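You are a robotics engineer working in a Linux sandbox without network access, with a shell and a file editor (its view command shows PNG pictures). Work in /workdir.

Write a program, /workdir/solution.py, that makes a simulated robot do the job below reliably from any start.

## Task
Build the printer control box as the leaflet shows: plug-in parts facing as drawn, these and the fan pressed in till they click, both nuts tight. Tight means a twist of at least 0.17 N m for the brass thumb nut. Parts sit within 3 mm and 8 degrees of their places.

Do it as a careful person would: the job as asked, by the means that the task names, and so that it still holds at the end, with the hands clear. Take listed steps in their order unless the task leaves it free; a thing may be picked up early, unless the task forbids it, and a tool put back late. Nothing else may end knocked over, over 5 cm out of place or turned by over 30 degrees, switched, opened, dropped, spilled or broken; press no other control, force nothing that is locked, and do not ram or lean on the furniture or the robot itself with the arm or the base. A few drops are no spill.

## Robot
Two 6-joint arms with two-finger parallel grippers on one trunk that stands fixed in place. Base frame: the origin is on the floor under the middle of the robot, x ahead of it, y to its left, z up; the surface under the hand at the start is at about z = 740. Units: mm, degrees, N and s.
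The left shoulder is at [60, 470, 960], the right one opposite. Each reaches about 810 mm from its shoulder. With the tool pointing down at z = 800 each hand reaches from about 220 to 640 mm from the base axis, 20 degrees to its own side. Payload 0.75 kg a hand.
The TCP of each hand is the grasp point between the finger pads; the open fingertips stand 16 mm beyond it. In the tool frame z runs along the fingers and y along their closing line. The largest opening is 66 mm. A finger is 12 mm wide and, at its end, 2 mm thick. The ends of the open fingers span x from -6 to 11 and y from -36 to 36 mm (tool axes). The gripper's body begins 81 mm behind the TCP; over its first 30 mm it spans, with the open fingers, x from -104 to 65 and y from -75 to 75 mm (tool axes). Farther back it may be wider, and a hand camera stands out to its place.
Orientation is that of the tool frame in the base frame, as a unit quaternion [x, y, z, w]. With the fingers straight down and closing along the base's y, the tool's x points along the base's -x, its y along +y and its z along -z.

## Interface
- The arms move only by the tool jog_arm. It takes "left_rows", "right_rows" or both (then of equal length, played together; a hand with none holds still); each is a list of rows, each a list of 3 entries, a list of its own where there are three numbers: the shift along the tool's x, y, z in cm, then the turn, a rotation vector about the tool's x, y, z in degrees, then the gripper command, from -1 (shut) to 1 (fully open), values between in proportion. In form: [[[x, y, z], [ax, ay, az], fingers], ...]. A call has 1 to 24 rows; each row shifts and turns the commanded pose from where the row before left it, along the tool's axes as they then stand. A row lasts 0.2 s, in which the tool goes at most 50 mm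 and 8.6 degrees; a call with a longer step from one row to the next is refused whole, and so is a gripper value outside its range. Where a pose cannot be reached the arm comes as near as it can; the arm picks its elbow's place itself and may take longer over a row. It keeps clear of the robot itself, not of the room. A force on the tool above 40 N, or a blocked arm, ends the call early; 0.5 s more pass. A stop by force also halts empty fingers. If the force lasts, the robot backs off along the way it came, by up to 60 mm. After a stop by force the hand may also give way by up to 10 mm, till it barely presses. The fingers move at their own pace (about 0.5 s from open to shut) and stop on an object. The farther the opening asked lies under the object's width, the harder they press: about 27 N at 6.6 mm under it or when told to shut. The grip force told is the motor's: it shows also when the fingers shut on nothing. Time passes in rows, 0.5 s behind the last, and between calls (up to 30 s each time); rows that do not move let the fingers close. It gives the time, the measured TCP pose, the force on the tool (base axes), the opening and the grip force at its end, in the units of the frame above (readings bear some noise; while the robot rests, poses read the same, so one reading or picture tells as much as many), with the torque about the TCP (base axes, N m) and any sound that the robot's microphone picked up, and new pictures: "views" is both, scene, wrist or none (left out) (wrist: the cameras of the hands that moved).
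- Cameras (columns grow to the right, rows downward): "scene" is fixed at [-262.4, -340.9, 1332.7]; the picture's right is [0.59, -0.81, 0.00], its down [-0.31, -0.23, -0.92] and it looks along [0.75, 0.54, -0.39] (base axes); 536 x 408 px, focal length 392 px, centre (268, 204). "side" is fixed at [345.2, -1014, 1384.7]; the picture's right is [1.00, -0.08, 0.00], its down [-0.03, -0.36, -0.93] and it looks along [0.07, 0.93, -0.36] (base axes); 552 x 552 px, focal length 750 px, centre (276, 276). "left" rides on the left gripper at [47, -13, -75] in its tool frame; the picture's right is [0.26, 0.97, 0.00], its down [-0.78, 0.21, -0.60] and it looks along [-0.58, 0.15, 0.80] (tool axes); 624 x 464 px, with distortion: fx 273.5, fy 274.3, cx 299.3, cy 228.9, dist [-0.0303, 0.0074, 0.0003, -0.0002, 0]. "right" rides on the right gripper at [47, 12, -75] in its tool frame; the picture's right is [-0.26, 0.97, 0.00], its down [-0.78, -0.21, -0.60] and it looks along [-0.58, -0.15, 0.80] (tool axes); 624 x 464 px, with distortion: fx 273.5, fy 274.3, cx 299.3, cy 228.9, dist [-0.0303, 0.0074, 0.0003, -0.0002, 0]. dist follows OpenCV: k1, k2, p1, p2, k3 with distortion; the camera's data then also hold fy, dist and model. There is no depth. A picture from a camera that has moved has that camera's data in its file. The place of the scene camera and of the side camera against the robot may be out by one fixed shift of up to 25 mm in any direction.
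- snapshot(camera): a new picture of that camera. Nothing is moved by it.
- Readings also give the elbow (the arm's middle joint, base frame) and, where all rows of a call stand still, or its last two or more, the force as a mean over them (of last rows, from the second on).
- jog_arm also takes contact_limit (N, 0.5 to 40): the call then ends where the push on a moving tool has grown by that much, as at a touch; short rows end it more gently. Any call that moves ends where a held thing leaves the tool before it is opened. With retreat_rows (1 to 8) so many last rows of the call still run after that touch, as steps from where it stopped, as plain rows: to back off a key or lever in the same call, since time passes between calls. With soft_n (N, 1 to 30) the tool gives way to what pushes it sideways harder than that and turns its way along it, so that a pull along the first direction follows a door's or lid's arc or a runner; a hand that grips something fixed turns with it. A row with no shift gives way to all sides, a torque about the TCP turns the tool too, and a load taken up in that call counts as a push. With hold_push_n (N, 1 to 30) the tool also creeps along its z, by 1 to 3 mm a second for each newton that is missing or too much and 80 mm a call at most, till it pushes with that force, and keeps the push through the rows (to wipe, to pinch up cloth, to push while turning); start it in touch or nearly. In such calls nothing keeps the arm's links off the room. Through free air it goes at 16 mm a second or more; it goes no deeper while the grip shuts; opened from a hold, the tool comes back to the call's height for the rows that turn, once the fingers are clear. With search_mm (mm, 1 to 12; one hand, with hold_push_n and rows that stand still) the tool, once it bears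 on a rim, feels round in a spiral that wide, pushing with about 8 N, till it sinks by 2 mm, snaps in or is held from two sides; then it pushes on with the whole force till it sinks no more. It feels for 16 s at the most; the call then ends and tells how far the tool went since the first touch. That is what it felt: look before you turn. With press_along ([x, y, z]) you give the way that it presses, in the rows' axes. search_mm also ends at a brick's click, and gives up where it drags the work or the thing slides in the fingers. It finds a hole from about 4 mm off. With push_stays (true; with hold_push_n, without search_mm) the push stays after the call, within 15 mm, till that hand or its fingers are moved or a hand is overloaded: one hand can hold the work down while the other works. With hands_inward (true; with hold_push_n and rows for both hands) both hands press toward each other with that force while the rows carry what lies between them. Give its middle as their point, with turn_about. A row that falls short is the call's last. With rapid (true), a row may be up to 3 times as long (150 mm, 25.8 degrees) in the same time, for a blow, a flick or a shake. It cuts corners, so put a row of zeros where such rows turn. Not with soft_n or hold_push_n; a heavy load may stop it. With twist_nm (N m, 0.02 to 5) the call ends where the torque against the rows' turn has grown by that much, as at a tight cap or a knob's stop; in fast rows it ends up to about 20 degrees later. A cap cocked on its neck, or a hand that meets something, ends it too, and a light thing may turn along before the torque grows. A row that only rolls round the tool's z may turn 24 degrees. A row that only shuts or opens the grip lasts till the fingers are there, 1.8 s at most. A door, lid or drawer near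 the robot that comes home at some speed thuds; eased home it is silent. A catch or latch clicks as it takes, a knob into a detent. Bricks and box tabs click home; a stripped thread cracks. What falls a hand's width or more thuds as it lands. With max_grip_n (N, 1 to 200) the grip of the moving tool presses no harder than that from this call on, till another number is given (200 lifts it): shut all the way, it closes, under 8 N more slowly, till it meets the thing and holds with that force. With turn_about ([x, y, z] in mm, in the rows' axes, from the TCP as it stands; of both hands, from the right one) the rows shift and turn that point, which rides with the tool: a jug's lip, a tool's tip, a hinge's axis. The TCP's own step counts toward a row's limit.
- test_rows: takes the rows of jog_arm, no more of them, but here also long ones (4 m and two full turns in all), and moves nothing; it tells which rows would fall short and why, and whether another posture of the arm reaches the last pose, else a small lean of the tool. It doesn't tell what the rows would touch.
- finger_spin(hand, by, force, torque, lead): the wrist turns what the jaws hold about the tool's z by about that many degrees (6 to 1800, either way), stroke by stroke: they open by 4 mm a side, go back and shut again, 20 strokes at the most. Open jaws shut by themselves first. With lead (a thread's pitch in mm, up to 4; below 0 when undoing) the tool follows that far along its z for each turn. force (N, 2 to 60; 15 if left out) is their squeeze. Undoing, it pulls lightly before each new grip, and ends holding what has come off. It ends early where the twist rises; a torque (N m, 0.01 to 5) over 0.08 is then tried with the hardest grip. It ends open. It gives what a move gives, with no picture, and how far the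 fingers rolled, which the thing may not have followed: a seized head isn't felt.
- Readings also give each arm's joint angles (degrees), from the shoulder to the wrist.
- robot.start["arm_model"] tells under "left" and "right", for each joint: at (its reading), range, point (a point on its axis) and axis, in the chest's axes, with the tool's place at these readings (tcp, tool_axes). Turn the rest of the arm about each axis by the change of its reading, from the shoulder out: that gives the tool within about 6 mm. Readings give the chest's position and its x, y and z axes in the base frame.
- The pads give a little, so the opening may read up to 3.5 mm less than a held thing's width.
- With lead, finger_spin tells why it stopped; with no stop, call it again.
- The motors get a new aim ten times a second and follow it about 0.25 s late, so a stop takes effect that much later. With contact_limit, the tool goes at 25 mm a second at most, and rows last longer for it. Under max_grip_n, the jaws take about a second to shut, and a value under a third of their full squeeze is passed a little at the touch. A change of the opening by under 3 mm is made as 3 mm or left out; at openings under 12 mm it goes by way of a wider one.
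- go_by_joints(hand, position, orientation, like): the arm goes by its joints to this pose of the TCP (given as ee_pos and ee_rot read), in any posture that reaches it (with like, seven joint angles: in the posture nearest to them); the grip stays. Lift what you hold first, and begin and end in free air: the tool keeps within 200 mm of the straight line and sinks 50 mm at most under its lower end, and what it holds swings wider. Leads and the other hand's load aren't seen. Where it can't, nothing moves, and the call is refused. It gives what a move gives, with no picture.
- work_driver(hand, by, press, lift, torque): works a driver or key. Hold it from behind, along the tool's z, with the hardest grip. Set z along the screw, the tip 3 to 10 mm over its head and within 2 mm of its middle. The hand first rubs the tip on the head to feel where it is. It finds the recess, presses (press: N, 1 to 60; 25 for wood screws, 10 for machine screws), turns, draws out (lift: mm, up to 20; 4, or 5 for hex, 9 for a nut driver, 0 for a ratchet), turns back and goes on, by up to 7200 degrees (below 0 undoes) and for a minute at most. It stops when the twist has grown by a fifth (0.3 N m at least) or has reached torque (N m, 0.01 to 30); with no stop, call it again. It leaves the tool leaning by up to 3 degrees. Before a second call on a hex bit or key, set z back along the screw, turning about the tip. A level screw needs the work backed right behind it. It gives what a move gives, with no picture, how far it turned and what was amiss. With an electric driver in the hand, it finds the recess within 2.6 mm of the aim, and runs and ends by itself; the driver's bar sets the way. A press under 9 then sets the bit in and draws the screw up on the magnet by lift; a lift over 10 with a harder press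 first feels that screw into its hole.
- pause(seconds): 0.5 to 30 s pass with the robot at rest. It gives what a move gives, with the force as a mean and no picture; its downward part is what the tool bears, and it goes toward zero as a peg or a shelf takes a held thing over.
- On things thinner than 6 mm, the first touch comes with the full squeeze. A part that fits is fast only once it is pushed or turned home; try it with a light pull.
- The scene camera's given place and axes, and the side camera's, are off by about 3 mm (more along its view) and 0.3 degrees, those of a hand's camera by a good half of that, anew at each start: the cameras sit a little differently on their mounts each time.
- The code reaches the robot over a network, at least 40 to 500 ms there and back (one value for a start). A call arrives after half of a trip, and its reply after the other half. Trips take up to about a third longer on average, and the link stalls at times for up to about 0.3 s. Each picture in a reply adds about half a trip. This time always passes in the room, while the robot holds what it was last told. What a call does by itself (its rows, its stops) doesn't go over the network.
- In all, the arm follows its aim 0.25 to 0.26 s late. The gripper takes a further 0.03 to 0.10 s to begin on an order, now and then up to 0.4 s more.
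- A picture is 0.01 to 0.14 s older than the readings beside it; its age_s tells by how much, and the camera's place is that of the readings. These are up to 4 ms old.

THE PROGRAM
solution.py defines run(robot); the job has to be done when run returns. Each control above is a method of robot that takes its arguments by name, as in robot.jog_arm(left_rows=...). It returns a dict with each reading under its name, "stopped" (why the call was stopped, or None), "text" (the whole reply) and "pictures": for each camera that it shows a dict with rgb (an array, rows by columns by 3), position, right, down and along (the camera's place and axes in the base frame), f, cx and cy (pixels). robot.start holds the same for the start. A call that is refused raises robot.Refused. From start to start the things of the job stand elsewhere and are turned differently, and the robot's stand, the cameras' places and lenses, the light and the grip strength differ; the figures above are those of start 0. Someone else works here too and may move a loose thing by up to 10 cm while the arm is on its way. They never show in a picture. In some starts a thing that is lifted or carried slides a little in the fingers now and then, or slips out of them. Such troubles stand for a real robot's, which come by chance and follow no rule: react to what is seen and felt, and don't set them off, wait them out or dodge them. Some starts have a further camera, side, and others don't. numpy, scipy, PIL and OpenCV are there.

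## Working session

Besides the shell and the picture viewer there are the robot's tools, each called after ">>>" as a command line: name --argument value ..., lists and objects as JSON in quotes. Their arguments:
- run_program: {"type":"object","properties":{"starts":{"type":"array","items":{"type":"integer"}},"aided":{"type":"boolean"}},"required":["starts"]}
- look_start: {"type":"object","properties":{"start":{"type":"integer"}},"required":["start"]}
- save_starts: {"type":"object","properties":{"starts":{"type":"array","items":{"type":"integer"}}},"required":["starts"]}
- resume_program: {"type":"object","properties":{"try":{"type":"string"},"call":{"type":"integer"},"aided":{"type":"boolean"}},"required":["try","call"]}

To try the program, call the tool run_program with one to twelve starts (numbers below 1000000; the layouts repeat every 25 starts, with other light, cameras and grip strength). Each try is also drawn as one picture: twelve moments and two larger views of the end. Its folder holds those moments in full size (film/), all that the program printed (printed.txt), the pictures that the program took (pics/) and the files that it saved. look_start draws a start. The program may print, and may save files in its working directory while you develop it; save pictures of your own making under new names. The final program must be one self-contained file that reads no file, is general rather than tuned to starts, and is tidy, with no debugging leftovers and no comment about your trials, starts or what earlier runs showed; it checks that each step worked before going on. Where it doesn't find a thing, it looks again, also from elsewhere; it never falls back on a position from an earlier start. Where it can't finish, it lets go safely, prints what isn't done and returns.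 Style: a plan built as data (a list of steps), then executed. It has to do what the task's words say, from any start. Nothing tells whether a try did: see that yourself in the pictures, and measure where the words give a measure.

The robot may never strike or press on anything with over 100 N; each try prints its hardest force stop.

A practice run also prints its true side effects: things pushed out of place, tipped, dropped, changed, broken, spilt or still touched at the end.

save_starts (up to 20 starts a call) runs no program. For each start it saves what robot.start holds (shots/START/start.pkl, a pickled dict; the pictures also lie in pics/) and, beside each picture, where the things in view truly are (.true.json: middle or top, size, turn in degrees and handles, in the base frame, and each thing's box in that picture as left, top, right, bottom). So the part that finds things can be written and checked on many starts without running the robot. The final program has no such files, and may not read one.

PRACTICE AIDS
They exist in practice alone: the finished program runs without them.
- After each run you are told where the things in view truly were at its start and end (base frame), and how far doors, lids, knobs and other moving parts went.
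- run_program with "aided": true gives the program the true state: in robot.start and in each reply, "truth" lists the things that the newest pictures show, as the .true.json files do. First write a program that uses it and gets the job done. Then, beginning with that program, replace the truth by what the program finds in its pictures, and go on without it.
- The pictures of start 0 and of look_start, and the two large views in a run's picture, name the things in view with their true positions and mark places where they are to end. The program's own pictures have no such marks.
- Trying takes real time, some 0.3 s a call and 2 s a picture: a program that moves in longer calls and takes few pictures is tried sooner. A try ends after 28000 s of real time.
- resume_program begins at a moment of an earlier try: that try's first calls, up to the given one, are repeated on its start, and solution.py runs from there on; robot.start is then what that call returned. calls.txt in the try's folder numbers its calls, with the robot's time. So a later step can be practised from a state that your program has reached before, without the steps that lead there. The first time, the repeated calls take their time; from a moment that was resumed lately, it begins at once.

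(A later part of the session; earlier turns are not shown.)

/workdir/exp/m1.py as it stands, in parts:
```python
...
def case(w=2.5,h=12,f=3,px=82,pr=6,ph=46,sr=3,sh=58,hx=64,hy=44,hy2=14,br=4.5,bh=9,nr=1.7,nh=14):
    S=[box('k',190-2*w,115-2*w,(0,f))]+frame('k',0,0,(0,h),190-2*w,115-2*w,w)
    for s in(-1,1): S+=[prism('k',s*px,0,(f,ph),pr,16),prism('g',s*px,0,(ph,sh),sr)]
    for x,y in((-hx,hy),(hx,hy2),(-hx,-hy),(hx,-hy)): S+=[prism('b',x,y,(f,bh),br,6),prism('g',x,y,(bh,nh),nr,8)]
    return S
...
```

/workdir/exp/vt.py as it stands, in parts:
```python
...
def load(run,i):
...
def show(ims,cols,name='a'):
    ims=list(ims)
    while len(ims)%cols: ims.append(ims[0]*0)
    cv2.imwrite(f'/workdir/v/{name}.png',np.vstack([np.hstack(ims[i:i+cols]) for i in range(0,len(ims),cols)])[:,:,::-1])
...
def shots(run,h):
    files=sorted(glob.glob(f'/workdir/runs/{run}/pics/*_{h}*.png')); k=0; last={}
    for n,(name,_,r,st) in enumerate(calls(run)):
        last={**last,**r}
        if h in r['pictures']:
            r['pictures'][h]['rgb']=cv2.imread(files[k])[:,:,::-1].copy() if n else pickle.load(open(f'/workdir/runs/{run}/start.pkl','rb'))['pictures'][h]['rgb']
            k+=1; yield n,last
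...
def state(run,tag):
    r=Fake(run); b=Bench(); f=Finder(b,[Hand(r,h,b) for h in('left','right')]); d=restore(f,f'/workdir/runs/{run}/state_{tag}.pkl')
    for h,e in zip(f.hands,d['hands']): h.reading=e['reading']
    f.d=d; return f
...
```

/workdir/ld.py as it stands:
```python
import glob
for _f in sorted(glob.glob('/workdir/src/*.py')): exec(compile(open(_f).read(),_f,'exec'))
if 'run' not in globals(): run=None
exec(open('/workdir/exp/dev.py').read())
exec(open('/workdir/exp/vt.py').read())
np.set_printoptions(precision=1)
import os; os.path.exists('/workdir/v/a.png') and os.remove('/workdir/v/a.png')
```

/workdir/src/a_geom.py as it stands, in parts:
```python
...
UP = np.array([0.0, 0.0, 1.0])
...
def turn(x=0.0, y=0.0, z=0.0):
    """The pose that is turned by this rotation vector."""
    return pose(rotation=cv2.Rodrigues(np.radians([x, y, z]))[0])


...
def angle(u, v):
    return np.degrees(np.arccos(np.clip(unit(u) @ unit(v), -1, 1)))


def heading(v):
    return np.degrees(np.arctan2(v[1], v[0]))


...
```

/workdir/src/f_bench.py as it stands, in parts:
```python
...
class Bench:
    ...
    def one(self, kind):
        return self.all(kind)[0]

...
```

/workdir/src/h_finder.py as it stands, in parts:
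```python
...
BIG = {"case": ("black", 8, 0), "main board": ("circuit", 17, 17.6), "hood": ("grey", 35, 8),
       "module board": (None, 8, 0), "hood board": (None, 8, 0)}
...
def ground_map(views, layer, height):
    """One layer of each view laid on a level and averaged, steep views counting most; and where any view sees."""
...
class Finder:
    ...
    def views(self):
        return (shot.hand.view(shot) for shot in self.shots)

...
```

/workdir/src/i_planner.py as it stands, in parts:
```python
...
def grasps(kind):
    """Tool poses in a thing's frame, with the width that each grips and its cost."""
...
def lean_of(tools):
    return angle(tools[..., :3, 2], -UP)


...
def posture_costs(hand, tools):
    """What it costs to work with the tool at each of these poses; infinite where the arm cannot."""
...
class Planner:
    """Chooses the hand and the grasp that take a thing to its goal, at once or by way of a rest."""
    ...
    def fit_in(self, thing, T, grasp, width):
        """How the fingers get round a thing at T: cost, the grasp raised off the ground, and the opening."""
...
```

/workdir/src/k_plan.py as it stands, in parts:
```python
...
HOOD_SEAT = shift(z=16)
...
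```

```bash
cd /workdir && sed -n 80,200p exp/vt.py | grep -n "def \|^[A-Z]" ; ls runs/028_start13 runs/028_start15
```

```text
1:def corner_map(shape):
10:def bundle(build,par,obs,spacing=1.,sched=(4,3,3,2,2,1.5),damp=.5):
15:        def pts(p): c=np.concatenate([c for _,c in build(**p)]); return c[A]*(1-t)+c[B]*t
33:def multi(shape,T,img,mask,n=12,sig=(3,3,3,1,1,1),sched=(8,5,3,2),seed=0):
40:def calls(run):
46:def shots(run,h):
53:CH={'left':Chain(np.array([60,470,960.]),-1),'right':Chain(np.array([60,-470,960.]),1)}
54:def reading(r,h):
56:def setup(run,h):
62:KIND={'motor driver':'driver','radio module':'radio','red blade fuse':'red fuse','blue blade fuse':'blue fuse','green terminal plug':'green plug','orange terminal plug':'orange plug','brass thumb nut':'nut','case fan':'fan','main board':'main board','control case':'case','case hood':'hood','module board':'module board','hood board':'hood board'}
63:def mid(sh): return (sh.corners.min(0)+sh.corners.max(0))/2
65:    def __init__(s,run): s.start=pickle.load(open(f'/workdir/runs/{run}/start.pkl','rb'))
66:def state(run,tag):
70:def moves(run,thr=1.5):
83:TRUTH0=pickle.load(open('/workdir/truth0.pkl','rb'))
84:def check(f,s):
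93:PAL=np.array([[200,170,120],[120,80,40],[0,0,0],[220,220,220],[0,80,255],[160,0,200],[255,0,0],[0,255,0],[0,100,0],[255,130,0],[255,255,0]],np.uint8)
94:def crop(v,point,things=(),W=64,s=3,seg=False):
102:def gmap(f,s=1.2):
106:def fits(run):
111:def fview(d):
114:def track(run,a,b,h):
119:def raw(run,ns,cols=3,s=.6):
runs/028_start13:
calls.pkl
calls.txt
film
film.png
fits.pkl
log.txt
pics
printed.txt
solution.py
start.pkl
state_0.pkl
state_1.pkl
state_10.pkl
state_11.pkl
state_12.pkl
state_2.pkl
state_3.pkl
state_4.pkl
state_5.pkl
state_6.pkl
state_7.pkl
state_8.pkl
state_9.pkl
state_end.pkl

runs/028_start15:
calls.pkl
calls.txt
film
film.png
fits.pkl
log.txt
pics
printed.txt
solution.py
start.pkl
state_0.pkl
state_1.pkl
state_10.pkl
state_11.pkl
state_2.pkl
state_3.pkl
state_4.pkl
state_5.pkl
state_6.pkl
state_7.pkl
state_8.pkl
state_9.pkl
state_end.pkl
```

```bash
cd /workdir && export OMP_NUM_THREADS=1 && cat > exp/n1.py <<'E'
exec(open('/workdir/ld.py').read())
import sys
log=lambda *a: print(*a)
for run,n in (('028_start13',12),('028_start15',11)):
    f=state(run,n)
    print(run, 'front', f.bench.front)
    for t in f.bench.things:
        if t.seat is None or t.kind in BIG: print('  ',t.kind,t.middle,round(heading(t.T[:3,0])),round(angle(t.T[:3,2],UP)),t.T[2,3].round(1))
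    for o in f.bench.obstacles: print('  obst',o.shape.corners.min(0),o.shape.corners.max(0))
E
python3 exp/n1.py; cat exp/m41.py
```

```text
028_start13 front 378.0
   main board [448.7 117.5 762.5] -89 1 753.3
   hood [ 649.3 -222.2  766.7] -120 4 745.8
   case [448.8 117.6 768.7] -89 1 739.7
   module board [575.2 372.3 748. ] -90 0 740.0
   hood board [ 580.9 -136.2  747. ] -91 0 740.0
   fan [ 516.3 -137.8  758.3] 179 0 748.2
   nut [ 515.5 -193.4  755.1] 28 0 748.1
   nut [ 514.7 -239.5  755.1] -2 0 748.1
  obst [-200. -700.    0.] [165. 700. 850.]
  obst [788. -16. 740.] [1036.  296. 1020.]
  obst [ 820. -440.  740.] [1036. -316. 1020.]
028_start15 front 282.0
   main board [353.4 110.5 762.6] -89 0 753.4
   hood [ 523.9 -158.2  768.8] -96 0 747.8
   case [353.4 110.4 768.8] -89 0 739.8
   module board [478.9 358.8 748. ] -88 0 740.0
   hood board [ 488.1 -153.7  747. ] -96 0 740.0
   fan [ 422.5 -149.5  758.1] 84 0 748.1
   nut [ 426.  -228.3  755.1] -24 0 748.1
   nut [ 381.3 -242.5  755.1] 174 0 748.1
   orange plug [533.6 -42.3 754. ] 44 89 753.9
  obst [-200. -700.    0.] [165. 700. 850.]
  obst [ 680. -204.  740.] [1036.  228. 1020.]
  obst [ 720. -448.  740.] [1036. -324. 1020.]
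  obst [724. 548. 740.] [1016.  668. 1020.]
exec(open('/workdir/ld.py').read())
ims=[]
for run in sys.argv[1:]:
    f=state(run,1); f.shots=f.shots[:32]; V=list(f.views()); s=2.5
    im=np.dstack([ground_map(V,lambda v:v.image[...,c],8)[0] for c in range(3)]).clip(0,255).astype(np.uint8)
    w,seen=ground_map(V,lambda v:v.chance(COLOUR['wood']),8); fb=ground_map(V,lambda v:v.chance(COLOUR['fibre']),8)[0]
    for x in (im,(np.dstack([w,fb,seen*.3])*255).astype(np.uint8)):
        x=cv2.resize(x,None,fx=s,fy=s)
        for t in f.bench.all('module board','hood board'):
            c=carry(t.T,[(-125,-100,0),(125,-100,0),(125,100,0),(-125,100,0)])
            cv2.polylines(x,[(((c[:,:2]-GROUND[0,0])/CELL+.5)*s)[:,::-1].astype(np.int32)],True,(0,255,255),1)
        ims.append(np.ascontiguousarray(x[:int(150*s)][::-1,::-1]))
    check(f,int(run.split('start')[1]))
show(ims,1)
```

```bash
cd /workdir && export OMP_NUM_THREADS=1 && cat > exp/n2.py <<'E'
exec(open('/workdir/ld.py').read())
log=lambda *a: print(*a)
f=state('028_start13',12); P=Planner(f.bench,f.hands); b=f.bench
h=b.one('hood'); case=b.one('case')
tools,w,c=grasps('hood')
for hand in f.hands:
    print(hand.name, hand.offsets)
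    cp=posture_costs(hand,h.T@tools)
    print(' pick',[(k,int(lean_of(h.T@tools[k])),round(cp[k],1),round(P.fit_in(h,h.T,tools[k],w[k])[0],1)) for k in np.flatnonzero(np.isfinite(cp))])
    for yaw in (0,180):
        G=case.T@HOOD_SEAT@turn(z=yaw)
        cg=posture_costs(hand,G@tools)
        print(' place',yaw,[(k,int(lean_of(G@tools[k])),round(cg[k],1)) for k in np.flatnonzero(np.isfinite(cg))][::2])
E
python3 exp/n2.py; sed -n 1,200p src/a_geom.py | sed -n 60,127p
```

```text
left [ 0.3  0.   0.2 -2.7  0.9  3.7]
 pick []
 place 0 [(np.int64(64), 20, np.float64(0.6)), (np.int64(66), 15, np.float64(0.1)), (np.int64(68), 10, np.float64(0.1)), (np.int64(70), 5, np.float64(0.0)), (np.int64(72), 0, np.float64(0.0)), (np.int64(74), 4, np.float64(0.0)), (np.int64(76), 9, np.float64(0.0)), (np.int64(78), 14, np.float64(0.1)), (np.int64(80), 19, np.float64(0.2)), (np.int64(82), 24, np.float64(0.3)), (np.int64(84), 29, np.float64(0.4)), (np.int64(86), 34, np.float64(0.6)), (np.int64(88), 39, np.float64(0.8)), (np.int64(90), 44, np.float64(1.0)), (np.int64(92), 49, np.float64(1.2)), (np.int64(94), 54, np.float64(1.5)), (np.int64(198), 50, np.float64(1.2)), (np.int64(200), 45, np.float64(1.0)), (np.int64(202), 40, np.float64(0.8)), (np.int64(204), 35, np.float64(0.6)), (np.int64(206), 30, np.float64(0.4)), (np.int64(208), 25, np.float64(0.3)), (np.int64(210), 20, np.float64(0.2)), (np.int64(212), 15, np.float64(0.1)), (np.int64(214), 10, np.float64(0.1)), (np.int64(216), 5, np.float64(0.0)), (np.int64(218), 0, np.float64(0.0)), (np.int64(220), 4, np.float64(0.0)), (np.int64(222), 9, np.float64(0.0)), (np.int64(224), 14, np.float64(0.1)), (np.int64(226), 19, np.float64(0.7)), (np.int64(229), 24, np.float64(1.3))]
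 place 180 [(np.int64(50), 54, np.float64(1.5)), (np.int64(52), 49, np.float64(1.2)), (np.int64(54), 44, np.float64(1.0)), (np.int64(56), 39, np.float64(0.8)), (np.int64(58), 34, np.float64(0.6)), (np.int64(60), 29, np.float64(0.4)), (np.int64(62), 24, np.float64(0.3)), (np.int64(64), 19, np.float64(0.2)), (np.int64(66), 14, np.float64(0.1)), (np.int64(68), 9, np.float64(0.0)), (np.int64(70), 4, np.float64(0.0)), (np.int64(72), 0, np.float64(0.0)), (np.int64(74), 5, np.float64(0.0)), (np.int64(76), 10, np.float64(0.1)), (np.int64(78), 15, np.float64(0.1)), (np.int64(80), 20, np.float64(0.9)), (np.int64(208), 24, np.float64(1.3)), (np.int64(211), 19, np.float64(0.7)), (np.int64(213), 14, np.float64(0.1)), (np.int64(215), 9, np.float64(0.0)), (np.int64(217), 4, np.float64(0.0)), (np.int64(219), 0, np.float64(0.0)), (np.int64(221), 5, np.float64(0.0)), (np.int64(223), 10, np.float64(0.1)), (np.int64(225), 15, np.float64(0.1)), (np.int64(227), 20, np.float64(0.2)), (np.int64(229), 25, np.float64(0.3)), (np.int64(231), 30, np.float64(0.4)), (np.int64(233), 35, np.float64(0.6)), (np.int64(235), 40, np.float64(0.8)), (np.int64(237), 45, np.float64(1.0)), (np.int64(239), 50, np.float64(1.2))]
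right [ 0.5  0.5 -0.9  0.3 -0.6 -0.7]
 pick [(np.int64(84), 26, np.float64(1.3), np.float64(0.0)), (np.int64(85), 26, np.float64(1.4), np.float64(0.0)), (np.int64(86), 31, np.float64(1.2), np.float64(0.0)), (np.int64(87), 31, np.float64(1.3), np.float64(0.0)), (np.int64(88), 36, np.float64(1.2), np.float64(0.0)), (np.int64(89), 36, np.float64(1.2), np.float64(0.0)), (np.int64(90), 41, np.float64(1.3), np.float64(0.0)), (np.int64(91), 41, np.float64(1.3), np.float64(0.0)), (np.int64(92), 46, np.float64(1.6), np.float64(0.0)), (np.int64(93), 46, np.float64(1.6), np.float64(0.0)), (np.int64(94), 51, np.float64(1.9), np.float64(0.4)), (np.int64(95), 51, np.float64(1.9), np.float64(0.0)), (np.int64(226), 21, np.float64(1.3), np.float64(0.0)), (np.int64(228), 26, np.float64(0.9), np.float64(0.0)), (np.int64(229), 26, np.float64(1.1), np.float64(0.0)), (np.int64(230), 31, np.float64(0.6), np.float64(0.0)), (np.int64(231), 31, np.float64(0.8), np.float64(0.0)), (np.int64(232), 36, np.float64(0.6), np.float64(0.0)), (np.int64(233), 36, np.float64(0.6), np.float64(0.0)), (np.int64(234), 41, np.float64(0.8), np.float64(0.0)), (np.int64(235), 41, np.float64(0.8), np.float64(0.0)), (np.int64(236), 46, np.float64(1.0), np.float64(0.0)), (np.int64(237), 46, np.float64(1.0), np.float64(0.0)), (np.int64(238), 51, np.float64(1.3), np.float64(0.0)), (np.int64(239), 51, np.float64(1.3), np.float64(0.0))]
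 place 0 []
 place 180 []

def unit(v):
    return v / np.maximum(np.linalg.norm(v, axis=-1, keepdims=True), 1e-9)


def norm(v):
    return np.linalg.norm(v, axis=-1)


def angle(u, v):
    return np.degrees(np.arccos(np.clip(unit(u) @ unit(v), -1, 1)))


def heading(v):
    return np.degrees(np.arctan2(v[1], v[0]))


# ---------------------------------------------------------------- kinematics

ELBOW_OFFSET, UPPER_ARM, FOREARM, HAND = 59.55, 300.0, 300.0, 199.7
DOWN = turn(y=180)


class Chain:
    """One arm: waist, shoulder, elbow, forearm roll, wrist pitch, wrist roll."""

    def __init__(self, shoulder, sense):
        self.shoulder, self.sense = shoulder, sense

    def frames(self, q):
        """The frame of each joint, and last that of the tool."""
        s = self.sense
        links = [pose(self.shoulder) @ turn(z=s * q[0]), turn(y=q[1]),
                 shift(ELBOW_OFFSET, 0, UPPER_ARM) @ turn(y=q[2]),
                 shift(z=FOREARM) @ turn(z=s * q[3]), turn(y=q[4]), turn(z=s * q[5]), shift(z=HAND)]
        return list(itertools.accumulate(links, np.matmul))

    def forward(self, q):
        return self.frames(q)[-1]

    def jacobian(self, q, point=(0, 0, 0)):
        """Shift (mm) of a point of the tool and turn (degrees) for one degree of each joint."""
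        frames = self.frames(q)
        axes = np.array([F[:3, 1] if j in (1, 2, 4) else self.sense * F[:3, 2]
                         for j, F in enumerate(frames[:6])])
        levers = carry(frames[-1], point) - np.array([F[:3, 3] for F in frames[:6]])
        return np.c_[np.radians(np.cross(axes, levers)), axes].T

    def solve(self, T):
        """Joint angles for one pose or a stack of poses, elbow up and wrist bent down."""
        R = T[..., :3, :3]
        wrist = T[..., :3, 3] - HAND * R[..., 2] - self.shoulder
        upper, crook = np.hypot(ELBOW_OFFSET, UPPER_ARM), np.arctan2(ELBOW_OFFSET, UPPER_ARM)
        waist = np.arctan2(wrist[..., 1], wrist[..., 0])
        bend = np.arccos(np.clip((norm(wrist) ** 2 - upper ** 2 - FOREARM ** 2)
                                 / (2 * upper * FOREARM), -1, 1))
        lift = (np.arctan2(norm(wrist[..., :2]), wrist[..., 2])
                - np.arctan2(FOREARM * np.sin(bend), upper + FOREARM * np.cos(bend)))
        cw, sw = np.cos(waist)[..., None], np.sin(waist)[..., None]
        cf, sf = np.cos(lift + bend)[..., None], np.sin(lift + bend)[..., None]
        outward = cw * R[..., 0, :] + sw * R[..., 1, :]
        x = cf * outward - sf * R[..., 2, :]
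        y = cw * R[..., 1, :] - sw * R[..., 0, :]
        z = sf * outward + cf * R[..., 2, :]
        s = self.sense
        return np.degrees(np.stack([
            s * waist, lift - crook, bend + crook, s * np.arctan2(y[..., 2], x[..., 2]),
            np.arccos(np.clip(z[..., 2], -1, 1)), s * np.arctan2(z[..., 1], -z[..., 0])], axis=-1))
```

```bash
cd /workdir && export OMP_NUM_THREADS=1 && cat > exp/n3.py <<'E'
exec(open('/workdir/ld.py').read())
import os
seen={}
for p in sorted(glob.glob('/workdir/runs/02[2-8]_start*/state_1.pkl')):
    run=p.split('/')[-2]; k=int(run.split('start')[1])%25
    seen[k]=run
for k in sorted(seen):
    d=pickle.load(open(f'/workdir/runs/{seen[k]}/state_1.pkl','rb'))
    g=lambda kind:[t for t in d['things'] if t['kind']==kind][0]['T']
    c=g('case')[:2,3]
    print(k,seen[k],'front',d['front'],'case',c.round(),*[f"{n} {(g(n)[:2,3]-c).round()} {heading(g(n)[:3,0]):.0f}" for n in('main board','hood','module board','hood board')],len(d['things']))
E
python3 exp/n3.py; ls runs/027_start16; head -c 1500 runs/027_start16/printed.txt
```

```text
0 025_start75 front 226.0 case [455. 162.] main board [ 15. 247.] -100 hood [  18. -325.] -109 module board [-24. 254.] -100 hood board [ -28. -247.] -95 17
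1 025_start76 front 282.0 case [511.  53.] main board [ 43. 199.] -96 hood [  17. -215.] -86 module board [-30. 256.] -91 hood board [ -22. -254.] -90 17
2 025_start77 front 338.0 case [570.  61.] main board [ 15. 334.] -139 hood [  29. -262.] -97 module board [-47. 273.] -88 hood board [  -6. -257.] -97 17
3 024_start28 front 322.0 case [554.  61.] main board [ 15. 296.] 91 hood [   5. -256.] -90 module board [-31. 256.] -90 hood board [ -31. -256.] -90 17
4 025_start79 front 230.0 case [456. 109.] main board [ 34. 278.] -81 hood [  15. -267.] -98 module board [ -7. 272.] -81 hood board [ -21. -264.] -98 17
5 025_start80 front 334.0 case [562.  58.] main board [ 40. 252.] -84 hood [   5. -255.] -90 module board [-29. 256.] -90 hood board [ -31. -255.] -90 17
6 025_start81 front 326.0 case [556. 111.] main board [ 31. 240.] -97 hood [   5. -256.] -90 module board [-21. 266.] -88 hood board [ -31. -256.] -90 17
7 025_start82 front 274.0 case [504.  59.] main board [ 15. 245.] -92 hood [  26. -249.] -87 module board [-24. 248.] -92 hood board [ -10. -250.] -87 17
8 024_start33 front 278.0 case [507.  64.] main board [ 28. 263.] -94 hood [  31. -258.] -90 module board [-11. 267.] -94 hood board [  -6. -258.] -90 17
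9 026_start84 front 282.0 case [510. 110.] main board [ 27. 332.] 116 hood [   5. -255.] -90 module board [-30. 255.] -90 hood board [ -35. -256.] 90 17
10 026_start85 front 226.0 case [455.  58.] main board [ 23. 240.] -89 hood [  33. -265.] -90 module board [-18. 240.] -89 hood board [  -3. -265.] -90 17
11 026_start86 front 326.0 case [559.  65.] main board [  9. 259.] -88 hood [  31. -320.] -66 module board [-30. 259.] -88 hood board [ -38. -254.] -80 17
12 028_start12 front 290.0 case [520. 157.] main board [  8. 256.] -90 hood [  16. -343.] -103 module board [-30. 257.] -90 hood board [ -29. -254.] -99 17
13 028_start13 front 378.0 case [608. 117.] main board [ 23. 271.] 12 hood [  40. -338.] -120 module board [-33. 256.] -90 hood board [ -28. -253.] -91 17
14 028_start14 front 230.0 case [459. 161.] main board [ 39. 319.] -178 hood [  28. -298.] -110 module board [-30. 255.] -91 hood board [ -31. -257.] -90 17
15 028_start15 front 282.0 case [513. 110.] main board [ 19. 242.] -87 hood [  11. -268.] -96 module board [-34. 249.] -88 hood board [ -25. -264.] -96 17
19 028_start44 front 274.0 case [505. 109.] main board [ 27. 304.] -94 hood [  -6. -238.] -88 module board [-21. 269.] -92 hood board [ -42. -239.] -88 17
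20 028_start20 front 326.0 case [558.  61.] main board [ 34. 197.] -60 hood [  24. -261.] -102 module board [-32. 256.] -90 hood board [ -11. -254.] -102 17
21 028_start21 front 330.0 case [563. 115.] main board [ 29. 347.] 125 hood [  37. -178.] -4 module board [-33. 256.] -90 hood board [ -30. -257.] -89 17
calls.txt
film.png
printed.txt
solution.py
The control box is built.
```

```bash
cd /workdir && export OMP_NUM_THREADS=1 && cat > exp/n4.py <<'E'
exec(open('/workdir/ld.py').read())
ims=[]
for run in sys.argv[1:]:
    f=state(run,1); f.shots=f.shots[:32]; V=list(f.views()); s=2
    im=np.dstack([ground_map(V,lambda v:v.image[...,c],8)[0] for c in range(3)]).clip(0,255).astype(np.uint8)
    ims.append(np.ascontiguousarray(cv2.resize(im,None,fx=s,fy=s)[::-1,::-1]))
show(ims,1)
E
python3 exp/n4.py 028_start13 028_start15
```

```text
(no output)
```

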